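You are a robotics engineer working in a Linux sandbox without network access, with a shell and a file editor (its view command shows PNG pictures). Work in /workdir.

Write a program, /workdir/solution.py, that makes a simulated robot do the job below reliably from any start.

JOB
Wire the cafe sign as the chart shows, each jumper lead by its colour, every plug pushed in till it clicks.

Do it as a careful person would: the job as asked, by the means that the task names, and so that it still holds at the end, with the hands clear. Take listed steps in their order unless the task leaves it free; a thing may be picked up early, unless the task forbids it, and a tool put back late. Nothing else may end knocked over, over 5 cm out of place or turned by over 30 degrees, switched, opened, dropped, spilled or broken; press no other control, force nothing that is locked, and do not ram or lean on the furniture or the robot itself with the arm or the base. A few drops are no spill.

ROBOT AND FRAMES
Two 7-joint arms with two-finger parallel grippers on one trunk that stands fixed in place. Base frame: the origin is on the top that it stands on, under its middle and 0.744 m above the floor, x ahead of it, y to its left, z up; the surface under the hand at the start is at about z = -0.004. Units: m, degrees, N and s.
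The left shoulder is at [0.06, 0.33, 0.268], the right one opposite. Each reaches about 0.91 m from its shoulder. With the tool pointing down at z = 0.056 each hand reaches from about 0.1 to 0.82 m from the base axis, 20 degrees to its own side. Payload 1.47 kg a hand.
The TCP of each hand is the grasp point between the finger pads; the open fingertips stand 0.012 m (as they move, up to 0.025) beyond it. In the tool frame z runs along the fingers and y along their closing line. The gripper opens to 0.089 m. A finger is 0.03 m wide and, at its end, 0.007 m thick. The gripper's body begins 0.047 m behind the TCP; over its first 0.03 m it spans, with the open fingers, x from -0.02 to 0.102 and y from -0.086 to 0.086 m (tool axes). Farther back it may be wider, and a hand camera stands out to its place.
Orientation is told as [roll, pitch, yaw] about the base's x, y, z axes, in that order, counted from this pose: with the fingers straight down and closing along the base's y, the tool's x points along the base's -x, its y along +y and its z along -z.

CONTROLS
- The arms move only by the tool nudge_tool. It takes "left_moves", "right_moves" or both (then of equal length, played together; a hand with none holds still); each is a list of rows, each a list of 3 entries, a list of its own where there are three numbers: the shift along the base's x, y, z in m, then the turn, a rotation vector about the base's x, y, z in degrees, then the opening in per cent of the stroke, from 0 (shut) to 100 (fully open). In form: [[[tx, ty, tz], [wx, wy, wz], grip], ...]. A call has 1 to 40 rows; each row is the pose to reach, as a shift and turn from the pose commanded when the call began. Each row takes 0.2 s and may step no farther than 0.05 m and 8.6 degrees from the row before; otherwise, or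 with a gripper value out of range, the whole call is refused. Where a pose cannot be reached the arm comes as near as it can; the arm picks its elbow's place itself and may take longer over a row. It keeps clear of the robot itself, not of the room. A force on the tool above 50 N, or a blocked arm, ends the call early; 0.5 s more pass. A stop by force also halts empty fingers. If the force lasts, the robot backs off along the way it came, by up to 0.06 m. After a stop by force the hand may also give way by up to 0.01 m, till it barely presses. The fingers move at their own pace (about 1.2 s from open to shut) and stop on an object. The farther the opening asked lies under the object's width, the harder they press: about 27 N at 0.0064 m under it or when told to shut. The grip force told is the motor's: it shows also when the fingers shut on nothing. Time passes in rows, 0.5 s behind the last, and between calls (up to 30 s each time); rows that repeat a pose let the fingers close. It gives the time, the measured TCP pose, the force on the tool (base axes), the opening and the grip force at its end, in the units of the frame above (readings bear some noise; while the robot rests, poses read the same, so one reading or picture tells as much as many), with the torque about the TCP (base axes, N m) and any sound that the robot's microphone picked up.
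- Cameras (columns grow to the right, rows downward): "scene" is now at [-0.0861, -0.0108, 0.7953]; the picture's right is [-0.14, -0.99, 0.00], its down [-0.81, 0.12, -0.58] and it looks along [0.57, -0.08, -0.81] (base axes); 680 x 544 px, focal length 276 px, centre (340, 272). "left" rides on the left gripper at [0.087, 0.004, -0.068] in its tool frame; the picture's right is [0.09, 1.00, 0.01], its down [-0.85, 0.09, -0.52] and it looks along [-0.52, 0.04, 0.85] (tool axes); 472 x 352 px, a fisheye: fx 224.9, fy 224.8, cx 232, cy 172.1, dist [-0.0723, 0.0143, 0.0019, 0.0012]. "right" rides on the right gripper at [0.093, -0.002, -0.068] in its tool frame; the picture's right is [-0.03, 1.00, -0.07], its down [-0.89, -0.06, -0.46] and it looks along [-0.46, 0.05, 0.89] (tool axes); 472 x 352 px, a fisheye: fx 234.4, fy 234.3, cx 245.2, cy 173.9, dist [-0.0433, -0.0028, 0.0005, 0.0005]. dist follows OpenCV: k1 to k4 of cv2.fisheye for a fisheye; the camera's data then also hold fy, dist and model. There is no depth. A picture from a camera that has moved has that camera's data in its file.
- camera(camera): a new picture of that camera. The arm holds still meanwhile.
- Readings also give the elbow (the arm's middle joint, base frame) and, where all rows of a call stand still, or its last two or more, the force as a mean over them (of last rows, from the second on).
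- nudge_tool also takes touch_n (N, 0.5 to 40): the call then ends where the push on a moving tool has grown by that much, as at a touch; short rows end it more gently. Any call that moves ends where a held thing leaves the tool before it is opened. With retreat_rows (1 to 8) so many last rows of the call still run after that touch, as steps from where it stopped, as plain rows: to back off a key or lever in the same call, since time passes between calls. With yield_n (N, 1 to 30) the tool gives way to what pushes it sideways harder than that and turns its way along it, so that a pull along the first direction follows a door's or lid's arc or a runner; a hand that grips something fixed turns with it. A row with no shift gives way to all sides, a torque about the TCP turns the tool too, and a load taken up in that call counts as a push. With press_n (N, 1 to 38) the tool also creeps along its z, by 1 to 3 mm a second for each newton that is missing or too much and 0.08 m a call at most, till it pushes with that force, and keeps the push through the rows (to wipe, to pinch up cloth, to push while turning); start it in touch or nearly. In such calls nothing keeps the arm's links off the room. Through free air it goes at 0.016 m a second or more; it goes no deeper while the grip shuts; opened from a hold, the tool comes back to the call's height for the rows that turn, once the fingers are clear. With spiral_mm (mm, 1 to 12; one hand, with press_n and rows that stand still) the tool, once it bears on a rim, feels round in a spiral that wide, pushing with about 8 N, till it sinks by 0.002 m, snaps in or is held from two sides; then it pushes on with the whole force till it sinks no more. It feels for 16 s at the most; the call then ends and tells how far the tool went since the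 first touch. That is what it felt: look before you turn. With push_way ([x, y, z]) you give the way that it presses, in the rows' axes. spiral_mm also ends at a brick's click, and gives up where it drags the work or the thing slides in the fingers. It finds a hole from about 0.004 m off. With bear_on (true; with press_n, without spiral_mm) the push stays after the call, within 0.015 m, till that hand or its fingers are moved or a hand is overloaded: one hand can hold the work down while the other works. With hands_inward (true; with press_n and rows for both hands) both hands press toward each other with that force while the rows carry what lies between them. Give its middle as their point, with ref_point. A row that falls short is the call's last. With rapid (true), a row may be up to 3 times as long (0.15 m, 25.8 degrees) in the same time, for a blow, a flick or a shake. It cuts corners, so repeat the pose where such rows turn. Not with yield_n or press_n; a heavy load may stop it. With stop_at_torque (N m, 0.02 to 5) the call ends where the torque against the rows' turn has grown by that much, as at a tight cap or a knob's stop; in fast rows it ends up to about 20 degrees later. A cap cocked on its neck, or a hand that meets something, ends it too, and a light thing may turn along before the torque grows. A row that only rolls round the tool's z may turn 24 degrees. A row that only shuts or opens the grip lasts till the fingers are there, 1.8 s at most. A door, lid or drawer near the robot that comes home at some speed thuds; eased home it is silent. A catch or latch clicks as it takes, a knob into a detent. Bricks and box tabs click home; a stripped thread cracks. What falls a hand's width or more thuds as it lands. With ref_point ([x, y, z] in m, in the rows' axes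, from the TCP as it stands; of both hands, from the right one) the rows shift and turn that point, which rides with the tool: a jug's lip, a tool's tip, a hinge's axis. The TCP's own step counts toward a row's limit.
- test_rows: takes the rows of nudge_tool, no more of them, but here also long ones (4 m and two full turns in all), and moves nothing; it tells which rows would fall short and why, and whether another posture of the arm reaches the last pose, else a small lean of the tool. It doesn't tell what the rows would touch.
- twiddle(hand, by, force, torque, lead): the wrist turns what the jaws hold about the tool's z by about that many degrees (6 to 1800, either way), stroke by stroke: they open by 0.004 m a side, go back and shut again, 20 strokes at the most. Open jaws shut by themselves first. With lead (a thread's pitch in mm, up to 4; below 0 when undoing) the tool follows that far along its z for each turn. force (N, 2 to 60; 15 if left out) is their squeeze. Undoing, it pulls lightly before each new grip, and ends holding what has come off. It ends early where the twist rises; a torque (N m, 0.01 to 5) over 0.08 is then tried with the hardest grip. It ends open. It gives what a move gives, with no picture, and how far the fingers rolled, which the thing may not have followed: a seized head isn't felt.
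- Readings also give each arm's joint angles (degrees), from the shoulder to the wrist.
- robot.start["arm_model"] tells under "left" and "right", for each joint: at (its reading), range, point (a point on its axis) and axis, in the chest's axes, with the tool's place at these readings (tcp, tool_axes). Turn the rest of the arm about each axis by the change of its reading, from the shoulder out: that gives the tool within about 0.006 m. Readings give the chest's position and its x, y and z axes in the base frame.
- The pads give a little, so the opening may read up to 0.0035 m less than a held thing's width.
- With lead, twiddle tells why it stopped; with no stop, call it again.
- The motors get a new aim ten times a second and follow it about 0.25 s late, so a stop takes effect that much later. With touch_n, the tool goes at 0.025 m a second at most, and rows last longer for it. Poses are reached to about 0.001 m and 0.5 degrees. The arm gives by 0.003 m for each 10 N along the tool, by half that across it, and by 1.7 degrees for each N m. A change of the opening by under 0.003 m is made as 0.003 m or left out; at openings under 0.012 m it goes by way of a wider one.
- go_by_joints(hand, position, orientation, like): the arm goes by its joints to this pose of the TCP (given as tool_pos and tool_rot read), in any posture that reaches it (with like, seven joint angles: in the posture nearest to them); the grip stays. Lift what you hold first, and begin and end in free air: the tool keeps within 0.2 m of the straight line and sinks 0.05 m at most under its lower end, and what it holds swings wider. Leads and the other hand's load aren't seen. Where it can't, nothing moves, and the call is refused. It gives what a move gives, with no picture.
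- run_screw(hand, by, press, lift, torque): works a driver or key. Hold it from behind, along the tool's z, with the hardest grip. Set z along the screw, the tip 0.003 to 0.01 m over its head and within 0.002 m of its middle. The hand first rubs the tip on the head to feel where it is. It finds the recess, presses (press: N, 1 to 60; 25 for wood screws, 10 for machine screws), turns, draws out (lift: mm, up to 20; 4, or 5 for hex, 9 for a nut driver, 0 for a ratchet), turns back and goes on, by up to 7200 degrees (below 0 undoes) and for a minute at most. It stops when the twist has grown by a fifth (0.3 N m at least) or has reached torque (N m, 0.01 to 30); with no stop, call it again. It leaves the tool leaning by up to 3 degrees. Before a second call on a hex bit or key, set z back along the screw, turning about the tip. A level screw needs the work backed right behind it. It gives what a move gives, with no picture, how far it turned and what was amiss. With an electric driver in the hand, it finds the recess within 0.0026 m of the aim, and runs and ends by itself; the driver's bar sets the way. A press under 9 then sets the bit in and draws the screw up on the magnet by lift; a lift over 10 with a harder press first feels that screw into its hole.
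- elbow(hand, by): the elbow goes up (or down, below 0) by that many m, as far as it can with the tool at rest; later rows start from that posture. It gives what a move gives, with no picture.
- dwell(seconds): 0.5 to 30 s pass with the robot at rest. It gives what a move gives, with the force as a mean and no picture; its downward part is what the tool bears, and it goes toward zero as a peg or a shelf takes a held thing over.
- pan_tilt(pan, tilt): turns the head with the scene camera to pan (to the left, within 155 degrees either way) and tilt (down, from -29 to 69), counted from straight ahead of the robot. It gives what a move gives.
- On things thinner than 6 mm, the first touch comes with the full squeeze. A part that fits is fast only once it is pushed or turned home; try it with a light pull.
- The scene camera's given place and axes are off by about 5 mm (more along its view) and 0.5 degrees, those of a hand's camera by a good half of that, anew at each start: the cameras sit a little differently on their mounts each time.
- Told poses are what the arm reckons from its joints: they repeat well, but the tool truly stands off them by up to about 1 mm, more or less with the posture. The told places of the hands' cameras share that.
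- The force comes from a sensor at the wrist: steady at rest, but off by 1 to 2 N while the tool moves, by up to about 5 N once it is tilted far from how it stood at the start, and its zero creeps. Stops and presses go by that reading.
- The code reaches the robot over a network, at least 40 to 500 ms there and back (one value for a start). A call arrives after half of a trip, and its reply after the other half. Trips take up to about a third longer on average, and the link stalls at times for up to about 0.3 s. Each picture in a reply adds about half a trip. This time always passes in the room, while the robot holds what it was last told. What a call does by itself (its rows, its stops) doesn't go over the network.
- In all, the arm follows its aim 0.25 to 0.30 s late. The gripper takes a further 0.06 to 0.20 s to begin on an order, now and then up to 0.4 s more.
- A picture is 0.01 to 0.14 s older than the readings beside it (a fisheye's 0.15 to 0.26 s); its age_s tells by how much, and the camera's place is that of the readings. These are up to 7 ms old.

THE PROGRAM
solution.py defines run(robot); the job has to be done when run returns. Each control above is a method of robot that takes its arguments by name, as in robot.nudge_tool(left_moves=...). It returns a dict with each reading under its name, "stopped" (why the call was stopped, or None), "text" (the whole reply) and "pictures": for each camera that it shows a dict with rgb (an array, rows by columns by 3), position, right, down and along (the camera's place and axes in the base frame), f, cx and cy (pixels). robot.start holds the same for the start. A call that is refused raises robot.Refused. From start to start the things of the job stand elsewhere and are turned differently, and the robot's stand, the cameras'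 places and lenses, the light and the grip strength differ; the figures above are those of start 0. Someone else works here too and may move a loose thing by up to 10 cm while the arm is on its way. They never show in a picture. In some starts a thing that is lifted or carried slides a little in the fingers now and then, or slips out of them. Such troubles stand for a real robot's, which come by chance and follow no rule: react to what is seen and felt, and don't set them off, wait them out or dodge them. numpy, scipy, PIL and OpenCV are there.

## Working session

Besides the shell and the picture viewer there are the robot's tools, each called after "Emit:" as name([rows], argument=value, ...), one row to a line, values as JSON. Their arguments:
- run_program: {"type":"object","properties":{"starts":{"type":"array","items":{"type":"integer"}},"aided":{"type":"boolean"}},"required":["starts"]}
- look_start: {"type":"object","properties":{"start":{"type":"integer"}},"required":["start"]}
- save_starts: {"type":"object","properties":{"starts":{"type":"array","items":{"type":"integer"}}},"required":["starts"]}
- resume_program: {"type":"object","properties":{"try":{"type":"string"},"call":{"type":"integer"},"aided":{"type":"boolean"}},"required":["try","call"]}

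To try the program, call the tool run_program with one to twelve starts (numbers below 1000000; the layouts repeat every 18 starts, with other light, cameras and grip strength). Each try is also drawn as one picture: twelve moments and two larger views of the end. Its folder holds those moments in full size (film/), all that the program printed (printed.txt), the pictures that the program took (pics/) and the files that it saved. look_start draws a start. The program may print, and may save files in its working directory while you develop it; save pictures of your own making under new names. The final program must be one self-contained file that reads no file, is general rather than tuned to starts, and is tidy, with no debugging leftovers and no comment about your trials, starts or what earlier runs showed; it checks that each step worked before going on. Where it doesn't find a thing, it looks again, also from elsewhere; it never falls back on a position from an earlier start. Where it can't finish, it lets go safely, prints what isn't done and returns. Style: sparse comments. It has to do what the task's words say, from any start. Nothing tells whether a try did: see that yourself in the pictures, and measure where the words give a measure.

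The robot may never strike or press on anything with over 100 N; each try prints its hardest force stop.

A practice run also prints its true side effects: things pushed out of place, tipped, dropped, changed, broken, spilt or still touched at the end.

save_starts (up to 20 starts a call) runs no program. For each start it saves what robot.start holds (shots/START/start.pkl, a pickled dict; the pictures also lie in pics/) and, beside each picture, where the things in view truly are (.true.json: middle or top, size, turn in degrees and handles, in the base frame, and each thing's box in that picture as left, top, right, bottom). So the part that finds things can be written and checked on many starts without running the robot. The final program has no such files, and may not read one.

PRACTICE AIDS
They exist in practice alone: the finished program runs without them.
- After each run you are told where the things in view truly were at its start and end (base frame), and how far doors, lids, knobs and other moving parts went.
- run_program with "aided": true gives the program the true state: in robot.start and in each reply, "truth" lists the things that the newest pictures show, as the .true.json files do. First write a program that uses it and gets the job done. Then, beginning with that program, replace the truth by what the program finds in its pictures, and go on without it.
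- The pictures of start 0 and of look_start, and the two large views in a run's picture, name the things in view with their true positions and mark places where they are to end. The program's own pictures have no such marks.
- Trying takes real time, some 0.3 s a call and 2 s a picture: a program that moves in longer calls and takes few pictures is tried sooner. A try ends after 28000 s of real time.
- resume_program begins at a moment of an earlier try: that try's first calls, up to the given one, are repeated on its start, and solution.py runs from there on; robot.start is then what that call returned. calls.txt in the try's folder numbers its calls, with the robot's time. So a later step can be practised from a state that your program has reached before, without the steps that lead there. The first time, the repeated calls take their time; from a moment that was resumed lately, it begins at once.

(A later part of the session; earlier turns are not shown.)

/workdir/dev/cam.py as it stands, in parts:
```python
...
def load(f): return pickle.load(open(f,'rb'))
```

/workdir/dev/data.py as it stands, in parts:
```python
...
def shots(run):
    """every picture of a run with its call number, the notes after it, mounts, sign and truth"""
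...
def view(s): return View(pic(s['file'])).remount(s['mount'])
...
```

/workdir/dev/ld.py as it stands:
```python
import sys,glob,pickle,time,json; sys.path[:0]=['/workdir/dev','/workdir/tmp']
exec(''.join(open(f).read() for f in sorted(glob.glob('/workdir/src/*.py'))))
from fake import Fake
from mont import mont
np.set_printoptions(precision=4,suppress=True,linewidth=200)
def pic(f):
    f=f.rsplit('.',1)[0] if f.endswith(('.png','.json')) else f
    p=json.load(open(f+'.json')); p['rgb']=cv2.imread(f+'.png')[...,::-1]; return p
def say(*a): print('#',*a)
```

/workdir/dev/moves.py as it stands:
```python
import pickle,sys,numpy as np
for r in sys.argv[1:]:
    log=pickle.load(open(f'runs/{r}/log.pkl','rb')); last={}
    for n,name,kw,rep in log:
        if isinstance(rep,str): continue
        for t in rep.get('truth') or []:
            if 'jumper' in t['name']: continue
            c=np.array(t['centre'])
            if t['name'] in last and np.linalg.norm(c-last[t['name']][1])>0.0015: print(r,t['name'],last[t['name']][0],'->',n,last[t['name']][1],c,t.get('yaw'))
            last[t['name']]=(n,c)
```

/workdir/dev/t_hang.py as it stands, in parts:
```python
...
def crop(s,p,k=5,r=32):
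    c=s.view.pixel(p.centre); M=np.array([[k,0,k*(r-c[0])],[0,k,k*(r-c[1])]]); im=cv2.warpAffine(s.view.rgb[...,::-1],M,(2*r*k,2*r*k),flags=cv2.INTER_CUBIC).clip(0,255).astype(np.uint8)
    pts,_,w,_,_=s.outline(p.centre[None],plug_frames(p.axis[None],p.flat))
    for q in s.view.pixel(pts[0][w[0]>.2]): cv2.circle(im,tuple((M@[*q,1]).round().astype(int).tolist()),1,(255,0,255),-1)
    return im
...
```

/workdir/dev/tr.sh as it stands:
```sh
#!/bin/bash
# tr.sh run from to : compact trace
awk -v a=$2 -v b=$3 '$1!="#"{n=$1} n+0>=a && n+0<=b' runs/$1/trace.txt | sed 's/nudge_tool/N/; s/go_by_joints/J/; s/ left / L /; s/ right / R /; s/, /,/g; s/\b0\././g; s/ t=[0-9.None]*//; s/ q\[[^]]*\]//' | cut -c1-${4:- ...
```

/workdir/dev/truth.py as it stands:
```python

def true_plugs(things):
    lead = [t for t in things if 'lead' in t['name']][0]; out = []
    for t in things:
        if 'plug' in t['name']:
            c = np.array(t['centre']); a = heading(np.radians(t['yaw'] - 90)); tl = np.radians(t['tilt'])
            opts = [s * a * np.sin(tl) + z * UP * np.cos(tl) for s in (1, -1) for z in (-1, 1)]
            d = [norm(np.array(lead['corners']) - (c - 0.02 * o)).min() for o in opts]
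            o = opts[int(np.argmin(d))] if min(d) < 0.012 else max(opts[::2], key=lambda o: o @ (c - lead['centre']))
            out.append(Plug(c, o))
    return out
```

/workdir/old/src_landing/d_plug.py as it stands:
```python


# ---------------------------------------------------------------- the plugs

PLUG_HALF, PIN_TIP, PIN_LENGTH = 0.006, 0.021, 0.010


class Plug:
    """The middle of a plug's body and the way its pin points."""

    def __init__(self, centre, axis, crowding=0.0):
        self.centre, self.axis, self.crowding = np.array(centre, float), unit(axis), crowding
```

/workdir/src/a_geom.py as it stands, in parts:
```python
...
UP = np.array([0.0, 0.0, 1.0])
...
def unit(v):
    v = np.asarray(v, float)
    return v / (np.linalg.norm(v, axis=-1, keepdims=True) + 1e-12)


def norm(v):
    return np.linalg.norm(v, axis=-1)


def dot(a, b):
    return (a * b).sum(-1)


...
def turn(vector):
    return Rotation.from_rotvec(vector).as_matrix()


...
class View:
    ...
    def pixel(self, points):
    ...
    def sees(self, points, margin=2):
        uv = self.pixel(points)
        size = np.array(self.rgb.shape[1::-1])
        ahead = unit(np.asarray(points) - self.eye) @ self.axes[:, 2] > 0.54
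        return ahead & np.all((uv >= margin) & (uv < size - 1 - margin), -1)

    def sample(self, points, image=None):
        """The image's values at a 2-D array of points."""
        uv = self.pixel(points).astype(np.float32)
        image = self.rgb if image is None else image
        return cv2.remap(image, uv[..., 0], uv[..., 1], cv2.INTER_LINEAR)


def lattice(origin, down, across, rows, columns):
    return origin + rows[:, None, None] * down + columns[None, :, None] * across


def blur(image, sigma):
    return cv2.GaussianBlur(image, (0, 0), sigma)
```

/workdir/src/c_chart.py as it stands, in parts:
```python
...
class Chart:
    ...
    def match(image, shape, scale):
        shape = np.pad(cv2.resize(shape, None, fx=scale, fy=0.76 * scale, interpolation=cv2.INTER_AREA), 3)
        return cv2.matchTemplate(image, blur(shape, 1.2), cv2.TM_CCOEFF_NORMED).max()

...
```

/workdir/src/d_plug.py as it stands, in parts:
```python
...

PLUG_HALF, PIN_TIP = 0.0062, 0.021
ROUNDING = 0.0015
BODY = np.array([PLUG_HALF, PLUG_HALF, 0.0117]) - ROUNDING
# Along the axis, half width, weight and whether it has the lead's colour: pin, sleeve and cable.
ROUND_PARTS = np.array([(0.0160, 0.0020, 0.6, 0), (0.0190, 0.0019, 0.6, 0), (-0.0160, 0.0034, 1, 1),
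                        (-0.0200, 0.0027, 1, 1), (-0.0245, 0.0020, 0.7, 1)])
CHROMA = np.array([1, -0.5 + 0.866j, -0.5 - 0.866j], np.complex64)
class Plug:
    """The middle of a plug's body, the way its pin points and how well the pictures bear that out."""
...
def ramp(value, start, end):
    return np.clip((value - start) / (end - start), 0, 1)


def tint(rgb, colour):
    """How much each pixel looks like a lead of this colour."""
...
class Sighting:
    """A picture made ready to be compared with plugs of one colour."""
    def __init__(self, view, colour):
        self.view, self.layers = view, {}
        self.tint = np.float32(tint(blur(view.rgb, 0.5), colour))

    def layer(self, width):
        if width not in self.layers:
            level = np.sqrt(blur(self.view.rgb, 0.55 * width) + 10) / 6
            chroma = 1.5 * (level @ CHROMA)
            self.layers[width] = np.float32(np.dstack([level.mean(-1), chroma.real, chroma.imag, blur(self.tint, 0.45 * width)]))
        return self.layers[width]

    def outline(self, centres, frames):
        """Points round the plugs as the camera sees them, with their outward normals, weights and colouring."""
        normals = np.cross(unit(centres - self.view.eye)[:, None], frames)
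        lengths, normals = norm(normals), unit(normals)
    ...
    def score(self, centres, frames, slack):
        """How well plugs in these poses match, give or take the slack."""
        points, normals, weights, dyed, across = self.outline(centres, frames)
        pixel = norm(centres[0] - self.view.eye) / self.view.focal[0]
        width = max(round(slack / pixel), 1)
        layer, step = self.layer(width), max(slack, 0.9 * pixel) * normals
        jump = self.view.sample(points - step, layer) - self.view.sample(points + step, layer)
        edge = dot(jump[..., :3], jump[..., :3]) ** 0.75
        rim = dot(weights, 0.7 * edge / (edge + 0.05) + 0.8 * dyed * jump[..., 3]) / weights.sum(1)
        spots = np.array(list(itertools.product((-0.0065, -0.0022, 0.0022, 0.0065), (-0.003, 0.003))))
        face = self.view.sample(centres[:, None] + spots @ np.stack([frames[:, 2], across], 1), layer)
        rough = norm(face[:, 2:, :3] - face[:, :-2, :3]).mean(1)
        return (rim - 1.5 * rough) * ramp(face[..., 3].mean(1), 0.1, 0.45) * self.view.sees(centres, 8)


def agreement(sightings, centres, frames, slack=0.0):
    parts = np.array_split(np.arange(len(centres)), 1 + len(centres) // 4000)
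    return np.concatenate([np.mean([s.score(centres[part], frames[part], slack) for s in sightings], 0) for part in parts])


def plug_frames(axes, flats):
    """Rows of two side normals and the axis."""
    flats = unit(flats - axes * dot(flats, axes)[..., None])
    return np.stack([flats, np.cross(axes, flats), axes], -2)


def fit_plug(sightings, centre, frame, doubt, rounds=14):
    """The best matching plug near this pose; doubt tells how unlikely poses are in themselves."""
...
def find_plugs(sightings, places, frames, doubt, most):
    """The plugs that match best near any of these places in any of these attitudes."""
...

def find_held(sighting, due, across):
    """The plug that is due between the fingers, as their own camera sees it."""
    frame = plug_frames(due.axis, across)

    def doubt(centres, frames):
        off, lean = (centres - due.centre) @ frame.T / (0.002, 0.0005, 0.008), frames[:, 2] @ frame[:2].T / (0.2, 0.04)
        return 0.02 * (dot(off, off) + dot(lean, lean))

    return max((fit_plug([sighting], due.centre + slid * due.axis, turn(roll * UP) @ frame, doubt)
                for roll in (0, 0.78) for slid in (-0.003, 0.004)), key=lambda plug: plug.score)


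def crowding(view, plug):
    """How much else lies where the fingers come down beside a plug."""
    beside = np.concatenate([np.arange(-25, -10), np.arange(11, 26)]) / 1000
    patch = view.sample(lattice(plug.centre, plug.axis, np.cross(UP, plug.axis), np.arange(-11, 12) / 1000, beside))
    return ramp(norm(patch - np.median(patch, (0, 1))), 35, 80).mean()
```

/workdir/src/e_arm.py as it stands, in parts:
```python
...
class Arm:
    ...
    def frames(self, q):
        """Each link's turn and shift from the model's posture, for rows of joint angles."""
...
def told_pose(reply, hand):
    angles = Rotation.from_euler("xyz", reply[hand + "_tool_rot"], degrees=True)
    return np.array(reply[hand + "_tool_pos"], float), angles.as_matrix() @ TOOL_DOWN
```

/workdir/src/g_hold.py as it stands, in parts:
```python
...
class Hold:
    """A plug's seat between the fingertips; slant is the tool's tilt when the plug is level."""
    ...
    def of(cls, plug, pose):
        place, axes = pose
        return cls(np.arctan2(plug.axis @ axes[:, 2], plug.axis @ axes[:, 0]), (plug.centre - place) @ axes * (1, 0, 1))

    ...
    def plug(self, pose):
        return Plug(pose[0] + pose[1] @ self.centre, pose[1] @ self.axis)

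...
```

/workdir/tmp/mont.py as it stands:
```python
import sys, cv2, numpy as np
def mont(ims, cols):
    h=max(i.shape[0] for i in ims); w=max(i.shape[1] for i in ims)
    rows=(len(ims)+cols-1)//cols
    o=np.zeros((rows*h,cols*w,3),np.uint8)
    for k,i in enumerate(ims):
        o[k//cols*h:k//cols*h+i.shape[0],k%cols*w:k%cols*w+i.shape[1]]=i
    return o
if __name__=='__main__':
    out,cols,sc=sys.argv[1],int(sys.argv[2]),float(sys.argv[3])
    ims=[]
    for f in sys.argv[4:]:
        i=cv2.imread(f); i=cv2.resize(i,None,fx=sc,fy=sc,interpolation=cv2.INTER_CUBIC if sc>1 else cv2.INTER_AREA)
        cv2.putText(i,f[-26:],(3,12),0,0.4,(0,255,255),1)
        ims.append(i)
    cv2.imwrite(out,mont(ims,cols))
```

```bash
cd /workdir && cat > dev/rep.py <<'E'
# compact report of perception against truth
import sys,pickle,re,numpy as np
np.set_printoptions(precision=1,suppress=True)
def f(v): return '['+' '.join(f'{x:.0f}' if abs(x)>=10 else f'{x:.1f}' for x in v)+']'
only=[a[2:] for a in sys.argv[1:] if a.startswith('--')]
for run in [a for a in sys.argv[1:] if not a.startswith('--')]:
    log={n:rep for n,_,_,rep in pickle.load(open(f'{run}/log.pkl','rb'))}; n=0; c=None; print('\n==',run,end='')
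    def true(p):
        for k in (n,n-1):
            T=[t for t in (log[k].get('truth') or [] if isinstance(log[k],dict) else []) if t['name']==c+' jumper plug']
            if T:
                t=min(T,key=lambda t:np.linalg.norm(t['centre']-p)); return f(1000*(p-t['centre']))+f"T{t['tilt']}"
        return '?'
    for l in open(f'{run}/trace.txt'):
        if l[0].isdigit(): n=int(l.split()[0]); continue
        w=l.split(); A=[np.array(eval(x)) for x in re.findall(r'\[[-0-9., e]+\]',l)]
        if len(w)<2: continue
        if w[1]=='colour': c=w[2]
        if only and c not in only: continue
        if w[1]=='colour': print(f'\n{c}@{n}',end='')
        elif w[1]=='lying' and w[3]=='0.02' and A: print(' hover',true(A[0]),end='')
        elif w[1]=='hang' and w[3]!='2': print(f' HANG{true(A[1])} t{np.degrees(np.arccos(-A[2][2])):.0f} s{float(w[-1]):.2f}',end='')
        elif w[1]=='held': print(f' held{w[3][0]}{true(A[0])}o{1000*log[n][w[3]+"_opening"] if w[3]+"_opening" in log[n] else 0:.0f}',end='')
        elif w[1]=='push': print(f' {{{w[2][:1]} {A[-1][2]:.0f}N',end='')
        elif w[1]=='peck': print(f(A[-1])+'}',end='')
        elif 'Trouble:' in l or 'Error' in l or w[1]=='trouble': print(f' !!{n}',l.strip()[-90:],end='')
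print()
E
python3 dev/rep.py runs/018_*
```

```text
== runs/018_start0
red@56 hover [-3.6 -0.8 -1.4]T90 HANG[0.0 -1.2 -0.1]T15 t15 s0.97 heldl[0.4 -1.3 0.0]T15o0 HANG[0.0 1.4 0.6]T16 t18 s0.83 heldr[0.2 0.7 0.3]T16o0 heldr[0.6 0.5 -1.0]T2o0 {s 16N[-0.2 1.0 -9.8]} heldl[0.2 -1.8 0.8]T1o0 {s 16N[0.0 -2.1 -8.0]}
yellow@135 hover [1.8 -0.9 -1.5]T90 !!153 <run_path>.Trouble: the left arm can't go on: it found no way there; nothing moved
== runs/018_start13
red@56 hover [-0.8 -0.5 -0.3]T90 HANG[0.3 0.7 0.8]T6 t6 s0.75 heldl[0.8 0.3 0.4]T6o0 HANG[0.2 -1.1 1.1]T18 t18 s0.80 heldr[0.3 -0.9 0.6]T18o0 heldr[0.2 -0.7 0.0]T0o0 {s 14N[-0.4 0.0 -9.6]} heldl[0.7 0.8 0.2]T0o0 {s 18N[-0.1 0.5 -9.0]}
yellow@141 hover [-2.0 -0.4 -0.5]T90 HANG[-0.4 1.0 0.0]T4 t4 s0.72 heldr[0.7 0.0 -0.9]T4o0 HANG[0.4 0.0 0.8]T15 t16 s0.71 heldl[0.5 0.2 0.2]T15o0 heldr[0.0 0.0 0.4]T1o0 {N 11N[0.4 0.9 -1.3]} {s 14N[-0.1 0.1 -7.1]} heldl[0.7 0.0 0.1]T1o0 {s 18N[-0.2 0.0 -10]}
green@229 hover [-0.9 -1.0 -0.4]T90 HANG[0.4 -2.3 -0.3]T5 t4 s0.61 heldl[-0.6 -1.8 -0.9]T3o0 HANG[0.1 0.6 0.4]T4 t4 s0.61 heldr[-1.0 0.3 1.6]T4o0 heldr[-0.6 0.8 1.1]T1o0 {s 11N[-1.3 0.1 -9.2]} heldl[0.4 -2.0 -0.9]T3o0 {N 9N[-0.0 -0.2 -1.8]} {N 11N[0.3 -0.2 -2.0]} {N 11N[0.3 0.9 -1.9]} {N 10N[-1.0 0.3 -1.8]} {N 12N[-0.4 0.2 -1.7]} {N 15N[0.7 1.1 -2.0]} {N 13N[0.7 -0.5 -1.6]} {s 18N[-1.1 -3.2 -10]}
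blue@368 hover [-2.2 1.4 -0.8]T90 HANG[0.2 0.3 -1.0]T7 t8 s0.67 heldr[0.2 0.5 0.2]T7o0 HANG[1.2 -1.0 1.5]T22 t19 s0.70 heldl[5.6 7.8 6.4]T22o0 heldr[0.6 0.7 0.0]T1o0 {N 14N[0.4 0.9 -2.3]} {N 14N[0.0 0.1 -4.5]} {s 14N[-0.1 -0.1 -9.5]} heldl[4.9 9.4 2.5]T3o0 {N 16N[-0.2 -0.5 2.0]} {N 13N[0.5 1.0 2.0]} {N 14N[0.4 -0.4 1.9]} {N 12N[-0.9 0.0 1.7]} {N 15N[-1.6 -2.8 1.9]} {N 13N[2.1 3.4 1.9]} {N 15N[-3.6 -0.5 1.9]} {N 16N[-1.8 2.8 1.8]} {N 17N[3.8 0.4 1.8]} {N 15N[1.2 -3.4 1.7]} !!531 <run_path>.Trouble: no click
== runs/018_start15
red@58 hover [-0.9 0.1 -1.4]T90 HANG[-0.2 0.1 0.2]T2 t5 s0.83 heldl[0.1 0.0 0.7]T2o0 HANG[-0.6 0.3 0.7]T16 t17 s0.79 heldr[-0.1 -0.8 0.6]T16o0 heldr[-0.3 0.2 0.3]T1o0 {s 9N[0.1 0.4 -9.1]} heldl[0.2 0.2 0.3]T3o0 {s 9N[0.5 -0.6 -9.2]}
yellow@134 hover [-3.0 1.9 -1.5]T90 HANG[-2.0 -0.6 -0.3]T9 t10 s0.69 heldr[-2.1 0.8 0.2]T9o0 HANG[1.1 2.0 0.7]T15 t15 s0.74 heldl[1.0 1.9 1.0]T15o0 heldr[-1.3 0.7 1.5]T1o0 {s 15N[-0.2 0.3 -7.9]} heldl[0.9 2.3 1.2]T0o0 {N 11N[-0.1 -0.2 -0.3]} {s 11N[0.4 2.9 -7.5]}
green@223 hover [-1.1 0.4 -1.4]T90 HANG[0.3 1.1 0.6]T10 t10 s0.53 heldl[0.2 0.8 -1.5]T9o0 HANG[0.4 0.0 0.4]T10 t9 s0.69 heldr[0.5 0.4 -0.5]T10o0 heldr[0.7 0.5 0.0]T1o0 {s 16N[-0.6 0.1 -9.3]} heldl[1.0 1.0 0.4]T3o0 {N 11N[1.3 1.8 -1.3]} {N 11N[-0.3 -0.7 -1.2]} {N 12N[-0.2 0.0 -1.2]} {N 10N[0.1 0.4 -1.1]} {N 15N[1.6 -0.2 -1.3]} {N 12N[-1.0 -3.8 -1.1]} {N 14N[-1.0 3.0 -1.3]} {N 13N[-3.3 -1.2 -1.3]} {N 11N[1.6 4.8 -2.3]} {N 13N[3.3 4.7 -1.5]} !!381 <run_path>.Trouble: no click
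== runs/018_start6 !!26 <run_path>.Trouble: the right camera can't get there
```

```bash
cd /workdir && python3 dev/moves.py 018_start15 018_start13 018_start0; dev/tr.sh 018_start0 146 154 200
```

```text
018_start15 cafe sign board 297 -> 298 [ 0.502 -0.031  0.014] [ 0.504 -0.019  0.014] 85.0
146 J L  [.4,.3759,.1883] [.0,-.4,-27.9] F[-.1,.1,.0] op .0273 g0.1 dq .6 | [.635,.301,.007]y74t90 [.4,.375,.007]y62t90
147 N L  [.4005,.375,.0775] [-.1,-.2,-27.5] F[-.3,-.2,-.3] op .0273 g0.1 | [.635,.301,.007]y74t90 [.4,.375,.007]y62t90
148 camera L 
# lying yellow .02 [([.4018,.3741,.0055],.75),([.4325,.3523,.0055],.38),([.4213,.3685,.0055],.22)]
149 N L  [.4014,.3746,.0424] [-.1,.3,-28.0] F[.0,.5,-.2] op .0273 g0.2 | [.635,.301,.007]y74t90 [.4,.375,.007]y62t90
150 N L {'touch_n': 5} [.4023,.3736,.0282] [.1,-.3,-28.0] F[-.4,-.5,-.2] op .0273 g0.1 | [.635,.301,.007]y74t90 [.4,.375,.007]y62t90
151 N L  [.4023,.3736,.0282] [.1,-.3,-28.0] F[-.4,-.4,-.2] op .0124 g26.7 | [.635,.301,.007]y74t90 [.4,.375,.007]y62t90
152 N L  [.5138,.3406,.3577] [.1,-11.4,-27.3] F[.2,.4,-1.1] op .0124 g26.8 | [.542,.309,.119]y60t16 [.515,.34,.336]y63t79
# plan ('FLASHER 1','LETTER C') [90.0,-180.0] 1.5616 [.2772,.3563] .044 .44 4
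153 J L  [.4773,.1847,.4458] [-.1,.3,-45.1] F[.4,.3,.2] op .0124 g26.9 dq 2.9 | [.486,.091,.206]y21t18 [.475,.187,.424]y45t91
# 154 REFUSED J it found no way there; nothing moved
# Traceback (most recent call last):
```

```bash
cd /workdir && dev/tr.sh 018_start15 288 299 230; grep "^# plan" runs/018_start15/trace.txt; python3 - <<'E'
exec(open('/workdir/dev/data.py').read())
log=pickle.load(open('runs/018_start0/log.pkl','rb'))
for n,name,kw,rep in log[152:155]:
    print(n,{k:np.round(v,2).tolist() for k,v in kw.items() if k in('position','orientation','like')}, rep if isinstance(rep,str) else rep['left_joint angles'])
S=shots('runs/018_start15'); fs=[s['file'] for s in S if 280<s['n']<305]; print(fs)
os.system('python3 tmp/mont.py tmp/a.png 2 1.5 '+' '.join(fs[-2:]))
E
```

```text
288 N R  [.4614,-.0694,.0729] [.8,-38.8,-15.4] F[.2,1.3,13.3] op .0123 g27.7 | [.472,-.072,.051]y-16t2 [.578,.005,.098]y-105t4
289 N R  [.4615,-.0692,.0728] [.8,-38.8,-15.4] F[-1.1,.5,15.8] op .0123 g28.0 | [.472,-.072,.051]y-15t1 [.578,.005,.098]y-105t4
290 N R  [.4615,-.069,.0715] [1.0,-39.0,-15.6] F[.8,1.4,16.3] op .0123 g27.2 | [.472,-.072,.05]y-15t1 [.578,.005,.098]y-105t4 {'heard': 'snap'}
# push snap load 16.0 force [.6,.8,16.0]
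291 N R  [.4618,-.0687,.0715] [.0,-38.3,-15.0] F[1.1,1.2,.6] op .0123 g28.1 | [.472,-.071,.05]y-15t1 [.578,.005,.097]y-105t4
# peck LETTER A True [.0,.0,.0] [-.3,-.3,2.6] [-.6,.1,-9.3]
292 N R  [.4615,-.0687,.0712] [.0,-38.3,-15.0] F[.2,.6,.2] op .0273 g0.1 | [.472,-.071,.05]y-15t1 [.578,.005,.097]y-105t4
293 N R  [.4145,-.0558,.2228] [.0,-38.2,-14.9] F[.3,.6,.5] op .0273 g0.0 | [.472,-.071,.05]y-15t1 [.578,.005,.097]y-105t4
294 N L  [.5759,-.0042,.1011] [.1,-38.1,-104.9] F[-.1,.1,.0] op .0119 g27.9 | [.472,-.071,.05]y-15t1 [.573,-.014,.078]y-105t3
295 camera L 
# held green L [.574,-.013,.0784] [-.0318,.0011,-.9995] .4731 [.3489,.0492,-1.4202]
296 N L  [.577,-.0035,.0831] [.1,-37.6,-105.4] F[.0,-.3,.1] op .0119 g28.4 | [.472,-.071,.05]y-15t1 [.574,-.013,.06]y-105t4
297 N L  [.5758,-.0043,.0844] [.1,-37.6,-104.9] F[.4,-.3,-.1] op .0119 g27.8 | [.472,-.071,.05]y-15t1 [.573,-.014,.061]y-105t4
298 N L  [.5775,-.0024,.0798] [.3,-37.3,-104.8] F[.5,2.8,3.4] op .0123 g27.6 | [.472,-.059,.05]y-17t1 [.575,-.011,.057]y-105t14
299 N L  [.5774,-.0024,.0798] [.3,-37.4,-104.9] F[.9,2.4,2.7] op .0123 g28.4 | [.472,-.059,.05]y-17t1 [.575,-.011,.057]y-105t14
# plan ('FLASHER IN', 'SUPPLY') [90.0, -75.0] 0.6994 [0.4646, 0.1634] 0.0693 0.44 4
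# plan ('FLASHER 1', 'LETTER C') [75.0, -180.0] 1.6448 [0.3437, 0.2845] 0.0612 0.44 4
# plan ('FLASHER 2', 'LETTER A') [75.0, 165.0] 3.1619 [0.4721, 0.594] 0.0373 0.44 8
152 {} [91.3, 38.5, -119.9, 109.0, 42.6, 86.6, 119.0]
153 {'position': [0.48, 0.18, 0.45], 'orientation': [0.01, 0.01, -45.01], 'like': [106.53, 20.03, -106.58, 83.02, 19.62, 102.19, 138.22]} [103.6, 22.2, -106.1, 82.3, 21.7, 103.4, 136.5]
154 {'position': [0.5, 0.11, 0.35], 'orientation': [-15.83, -19.18, -64.89], 'like': [82.27, 1.43, -68.3, 98.85, 26.25, 82.3, 122.39]} it found no way there; nothing moved
['runs/018_start15/pics/341_left.png']
```

View /workdir/tmp/a.png

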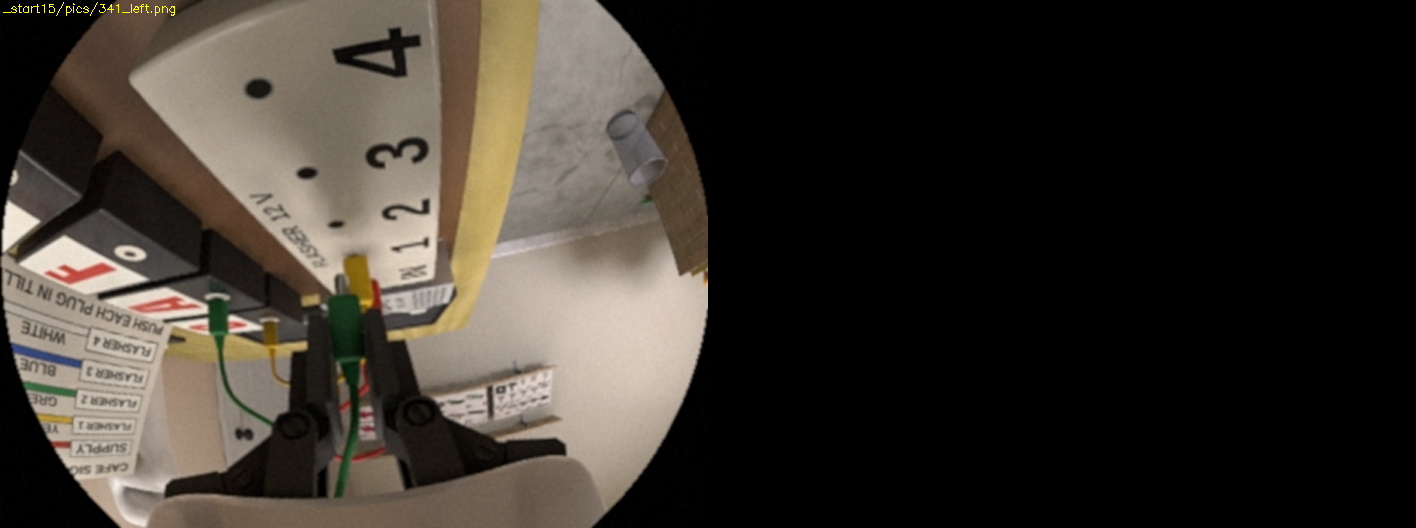

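```bash
cd /workdir && python3 dev/moves.py $(ls runs | grep -v "^00[2-7]") 2>&1 | grep -v "^$" | cut -c1-130 | head -20; sed -n '297,300p' runs/018_start15/calls.txt | cut -c1-300
```

```text
014_start3 cafe sign board 332 -> 333 [ 0.494 -0.016  0.02 ] [ 0.501 -0.034  0.02 ] 91.0
Traceback (most recent call last):
  File "/workdir/dev/moves.py", line 3, in <module>
    log=pickle.load(open(f'runs/{r}/log.pkl','rb')); last={}
                    ~~~~^^^^^^^^^^^^^^^^^^^^^^^^^^
FileNotFoundError: [Errno 2] No such file or directory: 'runs/015_start10/log.pkl'
297 598.9 s nudge_tool
298 601.5 s nudge_tool
299 603.1 s nudge_tool
300 604.8 s nudge_tool
```

```bash
cd /workdir && dev/tr.sh 014_start3 329 335 200; python3 - <<'E'
import pickle
log=pickle.load(open('/workdir/runs/018_start15/log.pkl','rb'))
for n in (297,298):
    print([ (t['name'][:5],t['centre'],t.get('yaw'),t.get('tilt')) for t in log[n][3]['truth'] if 'sign' in t['name'] or ('plug' in t['name'] and t['name'][0] in 'ry')], log[n][3]['left_ft_torque'])
E
```

```text
329 N R  [.4632,-.0828,.0784] [-.5,-38.9,90.4] F[-.3,1.0,13.7] op .0127 g28.3 | [.464,-.06,.06]y0t1 [.412,.138,.05]y52t90
330 N R  [.4633,-.0829,.0762] [-.4,-38.8,90.3] F[-.5,.0,13.6] op .0127 g28.3 | [.464,-.06,.057]y0t1 [.412,.139,.05]y52t90 {'heard': 'snap'}
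# push snap load 13.2 force [-.6,.2,13.2]
331 N R  [.4634,-.0827,.0764] [-.1,-38.4,90.1] F[1.5,2.9,.4] op .0127 g27.5 | [.464,-.059,.057]y0t0 [.412,.139,.05]y52t90
# peck LETTER A True [.0,.0,.0] [.4,-.0,2.3] [-.5,-.9,-9.8]
332 N R  [.4634,-.0837,.0765] [-.1,-38.3,90.1] F[.3,.1,.4] op .0267 g0.0 | [.464,-.059,.057]y0t0 [.412,.139,.05]y52t90
333 N R  [.4636,-.1241,.2016] [.3,-37.8,89.6] F[.1,-.2,-.1] op .0267 g0.0 | [.472,-.078,.057]y2t0 [.416,.123,.05]y44t90
334 J R  [.4314,-.0781,.2325] [-26.7,-19.1,160.5] F[.2,-.1,.0] op .0267 g0.1 dq 1.5 | [.472,-.078,.057]y2t0 [.416,.123,.05]y44t90
335 J R  [.4215,-.0599,.2507] [-22.4,7.8,-145.3] F[.0,-.2,.0] op .0267 g0.1 dq 3.8 | [.472,-.078,.057]y2t0 [.416,.123,.05]y44t90
[('red j', [0.54, -0.17, 0.048], 14.0, 2), ('red j', [0.568, -0.093, 0.049], -1.0, 2), ('yello', [0.571, -0.05, 0.05], 75.0, 0), ('yello', [0.466, -0.155, 0.049], 156.0, 0), ('cafe ', [0.502, -0.031, 0.014], 86.0, 0)] [0.03, 0.04, -0.02]
[('red j', [0.538, -0.159, 0.048], 13.0, 2), ('red j', [0.568, -0.082, 0.049], -3.0, 2), ('yello', [0.572, -0.039, 0.05], 74.0, 0), ('yello', [0.464, -0.142, 0.049], 155.0, 0), ('cafe ', [0.504, -0.019, 0.014], 85.0, 0)] [0.09, -0.04, 0.02]
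```

```bash
cd /workdir && n=$(awk '$1!="#"{n=$1} /^# held blue left/{print n; exit}' runs/018_start13/trace.txt); dev/tr.sh 018_start13 $((n-9)) $n 190; python3 - <<E
exec(open('/workdir/dev/data.py').read())
S=shots('runs/018_start13'); fs=[s['file'] for s in S if s['n']<=$n]
os.system('python3 tmp/mont.py tmp/a.png 2 1.4 '+' '.join(fs[-4:]))
E
```

```text
405 camera L 
406 N L  [.5512,.0214,.2514] [-.2,-38.2,-119.9] F[-.9,-1.4,.7] op .0396 g0.2 | [.452,.038,.2]y57t22 [.388,.06,.387]y107t39
407 dwell None  | [.452,.038,.2]y57t22 [.388,.061,.387]y107t39
408 camera L 
# hang blue 2 [.44,.0305,.189] [.4523,.038,.2008] [-.022,.3419,-.9395] .7888
409 N L  [.472,.0629,.2495] [-11.7,-20.4,-114.2] F[-.2,-.5,.4] op .0396 g0.0 | [.451,.039,.199]y56t22 [.388,.06,.387]y107t39
410 camera L 
# hang blue 3 [.44,.0305,.189] [.4522,.038,.2005] [-.0264,.3314,-.9431] .7015
411 N L  [.4566,.0377,.2238] [-11.8,-21.6,-114.2] F[-.1,-.4,.4] op .0396 g0.1 | [.444,.032,.197]y50t22 [.388,.061,.387]y108t39
412 N L  [.4567,.0378,.2239] [-11.8,-21.6,-114.2] F[-.1,-.5,.4] op .0396 g0.1 | [.443,.031,.197]y50t21 [.388,.061,.387]y108t39
413 N L  [.4575,.0377,.224] [-11.3,-21.4,-114.4] F[-.2,-.2,.2] op .012 g28.3 | [.447,.029,.197]y58t22 [.388,.061,.387]y108t39
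414 camera L 
# held blue L [.4526,.0368,.2034] [.024,.3034,-.9526] .4456 [-.0583,.0302,-3.1191]
```

View /workdir/tmp/a.png

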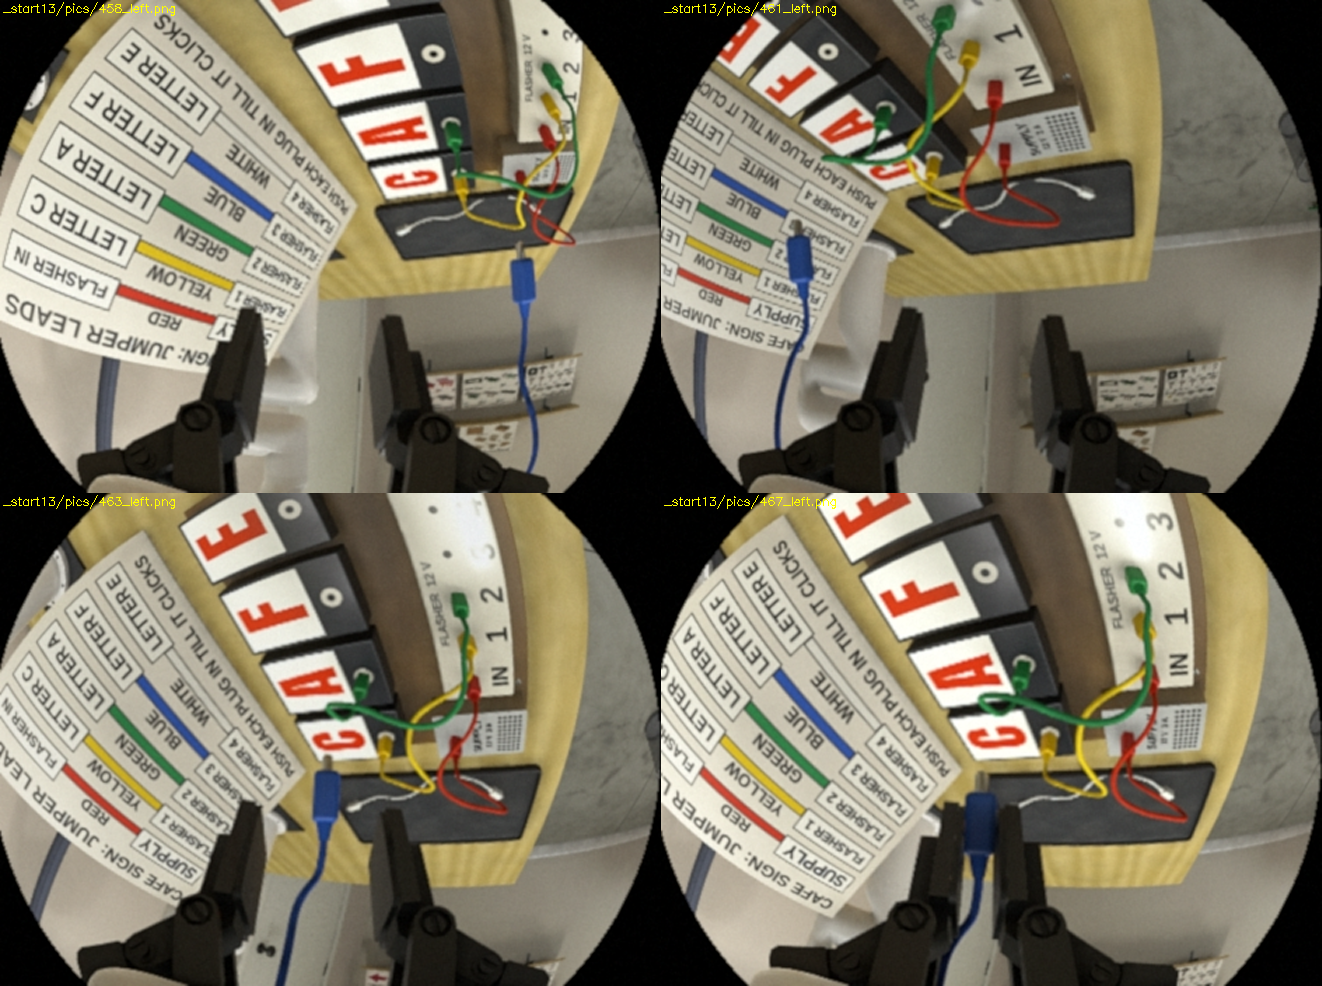

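```bash
cd /workdir && cat > dev/t_held.py <<'E'
exec(open('/workdir/dev/t_hang.py').read().split("if __name__")[0])
def arrays(s): return [np.array(eval(x)) for x in re.findall(r'\[[-0-9., e]+\]',s)]
def by_size(sg,due,across,flat=None):
    F=plug_frames(due.axis,across); ray=unit(due.centre-sg.view.eye)
    def doubt(centres,frames):
        off=(centres-due.centre)@F.T/(0.004,0.015,0.015); lean=frames[:,2]@F[:2].T/(0.2,0.05)
        return 0.02*(dot(off,off)+dot(lean,lean))
    return max((fit_plug([sg],due.centre+d*ray,turn(r*UP)@F,doubt,18) for r in (0,0.78) for d in (-0.003,0.002,0.007)),key=lambda p:p.score)
for run in sys.argv[1:]:
    S=shots(run)
    for k,s in enumerate(S):
        if s['notes'] and s['notes'][0].startswith('held') and S[k-1]['notes'][0].startswith('hang'):
            c=s['notes'][0].split()[1]; A=arrays(S[k-1]['notes'][0]); due=Plug(A[1],A[2]); pose=told_pose(s['state'],s['hand']); r=[]
            for x in S[k-3:k]:
                sg=Sighting(view(x),c); p=by_size(sg,due,np.cross(due.centre-sg.view.eye,UP)); r.append(100*norm(p.centre-sg.view.eye)/norm(due.centre-sg.view.eye)-100)
            hold=Hold.of(due,pose); e=[]
            for x in [s]+[x for x in S[k+1:] if x['hand']==s['hand'] and x['notes'] and x['notes'][0].startswith('held')][:1]:
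                pose=told_pose(x['state'],x['hand']); due=hold.plug(pose)
                t=min([t for t in x['truth'] if t['name']==c+' jumper plug'],key=lambda t:norm(t['centre']-due.centre))
                sg=Sighting(view(x),c); p=by_size(sg,due,pose[1][:,1]); e.append(100*norm(p.centre-sg.view.eye)/norm(t['centre']-sg.view.eye)-100)
            print(run[-7:],c,s['hand'][0],s['state'][s['hand']+'_opening'],'hang%',np.round(r,1),'hand%',np.round(e,1),f'{p.score:.2f}')
E
python3 dev/t_held.py runs/018_*
```

```text
_start0 red l 0.0124 hang% [-0.8  0.3 -2.1] hand% [5.3 7.4] 0.67
_start0 red r 0.0124 hang% [ 3.3  3.7 -0.3] hand% [5.6 2.9] 0.62
start13 red l 0.012 hang% [2.5 8.5 5.1] hand% [9.3 7.6] 0.67
start13 red r 0.0168 hang% [4.  2.9 1.9] hand% [4.2 2.4] 0.68
start13 yellow r 0.012 hang% [ 0.4  0.6 -2.8] hand% [5.8 7.4] 0.66
start13 yellow l 0.0164 hang% [0.9 8.4 4.3] hand% [6.4 5.3] 0.69
start13 green l 0.012 hang% [9.8 6.9 9.6] hand% [13.6 15.7] 0.68
start13 green r 0.0124 hang% [5.6 7.  6.4] hand% [12.  12.4] 0.66
start13 blue r 0.0168 hang% [4.7 4.5 6.2] hand% [7.9 9.1] 0.72
start13 blue l 0.012 hang% [ 4.1  5.  10.4] hand% [5.7 6.5] 0.64
start15 red l 0.0123 hang% [2.7 4.7 4.1] hand% [7.8 7. ] 0.68
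start15 red r 0.0123 hang% [ 5.6  1.8 -0.4] hand% [5.8 6.6] 0.71
start15 yellow r 0.0164 hang% [1.9 4.2 2.3] hand% [3.9 5.6] 0.69
start15 yellow l 0.0119 hang% [1.4 4.2 2.3] hand% [2.6 7.1] 0.65
start15 green l 0.0123 hang% [8.6 5.4 9.3] hand% [13.8 13.7] 0.64
start15 green r 0.0164 hang% [4.  4.3 6.2] hand% [8.5 6.3] 0.65
```

```bash
cd /workdir && cat > tmp/ed.py <<'E'
def sub(f,a,b,n=1):
    s=open(f).read(); assert s.count(a)>=1,(f,a); open(f,'w').write(s.replace(a,b,n))
def swap(f,start,end,new):
    s=open(f).read(); i=s.index(start); j=s.index(end,i+1) if end else len(s); open(f,'w').write(s[:i]+new+s[j:])
E
python3 - <<'E'
exec(open('tmp/ed.py').read())
f='src/d_plug.py'
sub(f,'''PLUG_HALF, PIN_TIP = 0.0062, 0.021''','''PLUG_HALF, PIN_TIP = 0.006, 0.0203''')
sub(f,'PLUG_HALF, 0.0117]','PLUG_HALF, 0.0113]')
sub(f,'''[(0.0160, 0.0020, 0.6, 0), (0.0190, 0.0019, 0.6, 0), (-0.0160, 0.0034, 1, 1),
                        (-0.0200, 0.0027, 1, 1), (-0.0245, 0.0020, 0.7, 1)]''','''[(0.0155, 0.0019, 0.6, 0), (0.0184, 0.0018, 0.6, 0), (-0.0155, 0.0033, 1, 1),
                        (-0.0194, 0.0026, 1, 1), (-0.0238, 0.0019, 0.7, 1)]''')
sub(f,'''        self.tint = np.float32(tint(blur(view.rgb, 0.5), colour))
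''','''        self.tint = np.float32(tint(blur(view.rgb, 0.5), colour))
        self.clear = np.ones_like(self.tint)

    def past_fingers(self, pose, opening):
        """Leaves out what the nearer finger of a tool in this pose hides."""
        place, axes = pose
        side = np.sign((self.view.eye - place) @ axes[:, 1])
        corners = itertools.product((-0.016, 0.016), side * (opening / 2 + np.array([0, 0.008])), (-0.02, 0.026))
        pixels = self.view.pixel(place + np.array(list(corners)) @ axes.T)
        self.clear = blur(cv2.fillConvexPoly(self.clear, cv2.convexHull(np.int32(pixels.round())), 0.0), 1)
        return self
''')
swap(f,'        rim = dot(weights','def agreement','''        shown = weights * self.view.sample(points, self.clear)
        rim = dot(shown, 0.7 * edge / (edge + 0.05) + 0.8 * dyed * jump[..., 3]) / (0.8 * shown + 0.2 * weights).sum(1)
        spots = np.array(list(itertools.product((-0.0075, -0.0025, 0.0025, 0.0075), (-0.003, 0.003))))
        spots = centres[:, None] + spots @ np.stack([frames[:, 2], across], 1)
        face, shown = self.view.sample(spots, layer), self.view.sample(spots, self.clear)
        rough = (norm(face[:, 2:, :3] - face[:, :-2, :3]) * shown[:, 2:] * shown[:, :-2]).mean(1)
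        dye = dot(face[..., 3], shown) / (shown.sum(1) + 0.1)
        return (rim - 1.5 * rough) * ramp(dye, 0.1, 0.45) * self.view.sees(centres, 8)


''')
swap(f,'def find_held','def crowding','''def find_held(sightings, due, across):
    """The plug that is due between the fingers; their own camera alone doesn't tell how far off it is."""
    frame = plug_frames(due.axis, across)
    firm = 1 if len(sightings) > 1 else 30

    def doubt(centres, frames):
        off, lean = (centres - due.centre) @ frame.T / (0.0015, 0.005, 0.006), frames[:, 2] @ frame[:2].T / (0.05, 0.1)
        return 0.02 * (dot(off ** 2, (1, firm, 1)) + dot(np.log1p(lean ** 2), (1, firm)))

    steps = np.arange(-7, 8) * 0.002
    places = lattice(due.centre, frame[1], frame[2], steps, steps).reshape(-1, 3)
    frames = np.array([turn((0, 0, roll)) @ turn((pitch, 0, 0)) @ frame for roll in (0, 0.78) for pitch in (-0.3, 0, 0.3)])
    fits = [fit_plug(sightings, due.centre, start, doubt) for start in frames[1::3]]
    return max(fits + find_plugs(sightings, places, frames, doubt, 2), key=lambda plug: plug.score)


''')
E
cat > dev/t_held.py <<'E'
exec(open('/workdir/dev/t_hang.py').read().split("if __name__")[0])
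ims=[]
for run in sys.argv[1:]:
    S=shots(run)
    for k,s in enumerate(S[:-1]):
        m=s['notes'] and re.match(r'held (\w+) (\[.*?\]) (\S+) (\S+) (\[.*?\]) (\S+)',s['notes'][0])
        if m and S[k+1]['n']==s['n']+1:
            c=m[1]; hold=Hold(float(m[6]),eval(m[5])); pose=told_pose(s['state'],s['hand']); due=hold.plug(pose)
            sg=[Sighting(view(s),c),Sighting(view(S[k+1]),c).past_fingers(pose,float(m[4]))]
            t=min([t for t in s['truth'] if t['name']==c+' jumper plug'],key=lambda t:norm(t['centre']-due.centre))
            F=plug_frames(due.axis,pose[1][:,1]); p=find_held(sg,due,pose[1][:,1])
            print(run[-7:],c,s['hand'][0],m[4],'true',(1000*F@(t['centre']-due.centre)).round(1),t['tilt'],'fit',(1000*F@(p.centre-due.centre)).round(1),np.degrees(F[:2]@p.axis).round(),f'{p.score:.2f}',(F@unit(due.centre-sg[1].view.eye)).round(2))
            sg[1].view.rgb[...,2]+=60*(1-sg[1].clear); ims.append(crop(sg[1],p,5,32))
cv2.imwrite('tmp/a.png',mont(ims,5))
E
python3 dev/t_held.py runs/017_*
```

```text
_start0 red r 0.0124 true [ 0.6  0.7 -0.6] 17 fit [0.4 3.5 0.7] [-0.  1.] 0.44 [ 0.59 -0.78  0.2 ]
start13 red r 0.0172 true [0.  0.7 3.2] 4 fit [-0.2  0.7  3.5] [-2. -0.] 0.40 [ 0.65 -0.74  0.17]
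start13 red l 0.012 true [0.5 0.5 0.1] 2 fit [ 0.4  1.  -0.8] [-0. -3.] 0.67 [-0.47 -0.72  0.52]
start13 yellow r 0.012 true [-0.  -0.4 -0.6] 2 fit [-0.2  0.1 -0.7] [0. 2.] 0.56 [-0.38 -0.92  0.14]
start13 yellow l 0.012 true [0.9 1.9 1.6] 10 fit [1.  3.5 0.5] [0. 0.] 0.55 [ 0.36 -0.83  0.42]
_start6 red r 0.013 true [ 0.7 -0.7  0.9] 1 fit [ 0.6 -3.5  1.6] [0. 0.] 0.27 [ 0.8  -0.57  0.2 ]
_start6 red l 0.0173 true [0.1 0.8 0.4] 0 fit [0.6 1.2 0.7] [ 1. -3.] 0.69 [-0.6  -0.61  0.52]
_start6 yellow r 0.0169 true [ 0.9  0.3 -1. ] 4 fit [ 0.4 -0.2 -0.9] [ 1. -0.] 0.62 [-0.27 -0.95  0.16]
_start6 yellow l 0.018 true [0.1 1.3 0.9] 12 fit [0.2 2.9 1.6] [-1.  1.] 0.62 [ 0.43 -0.81  0.41]
```

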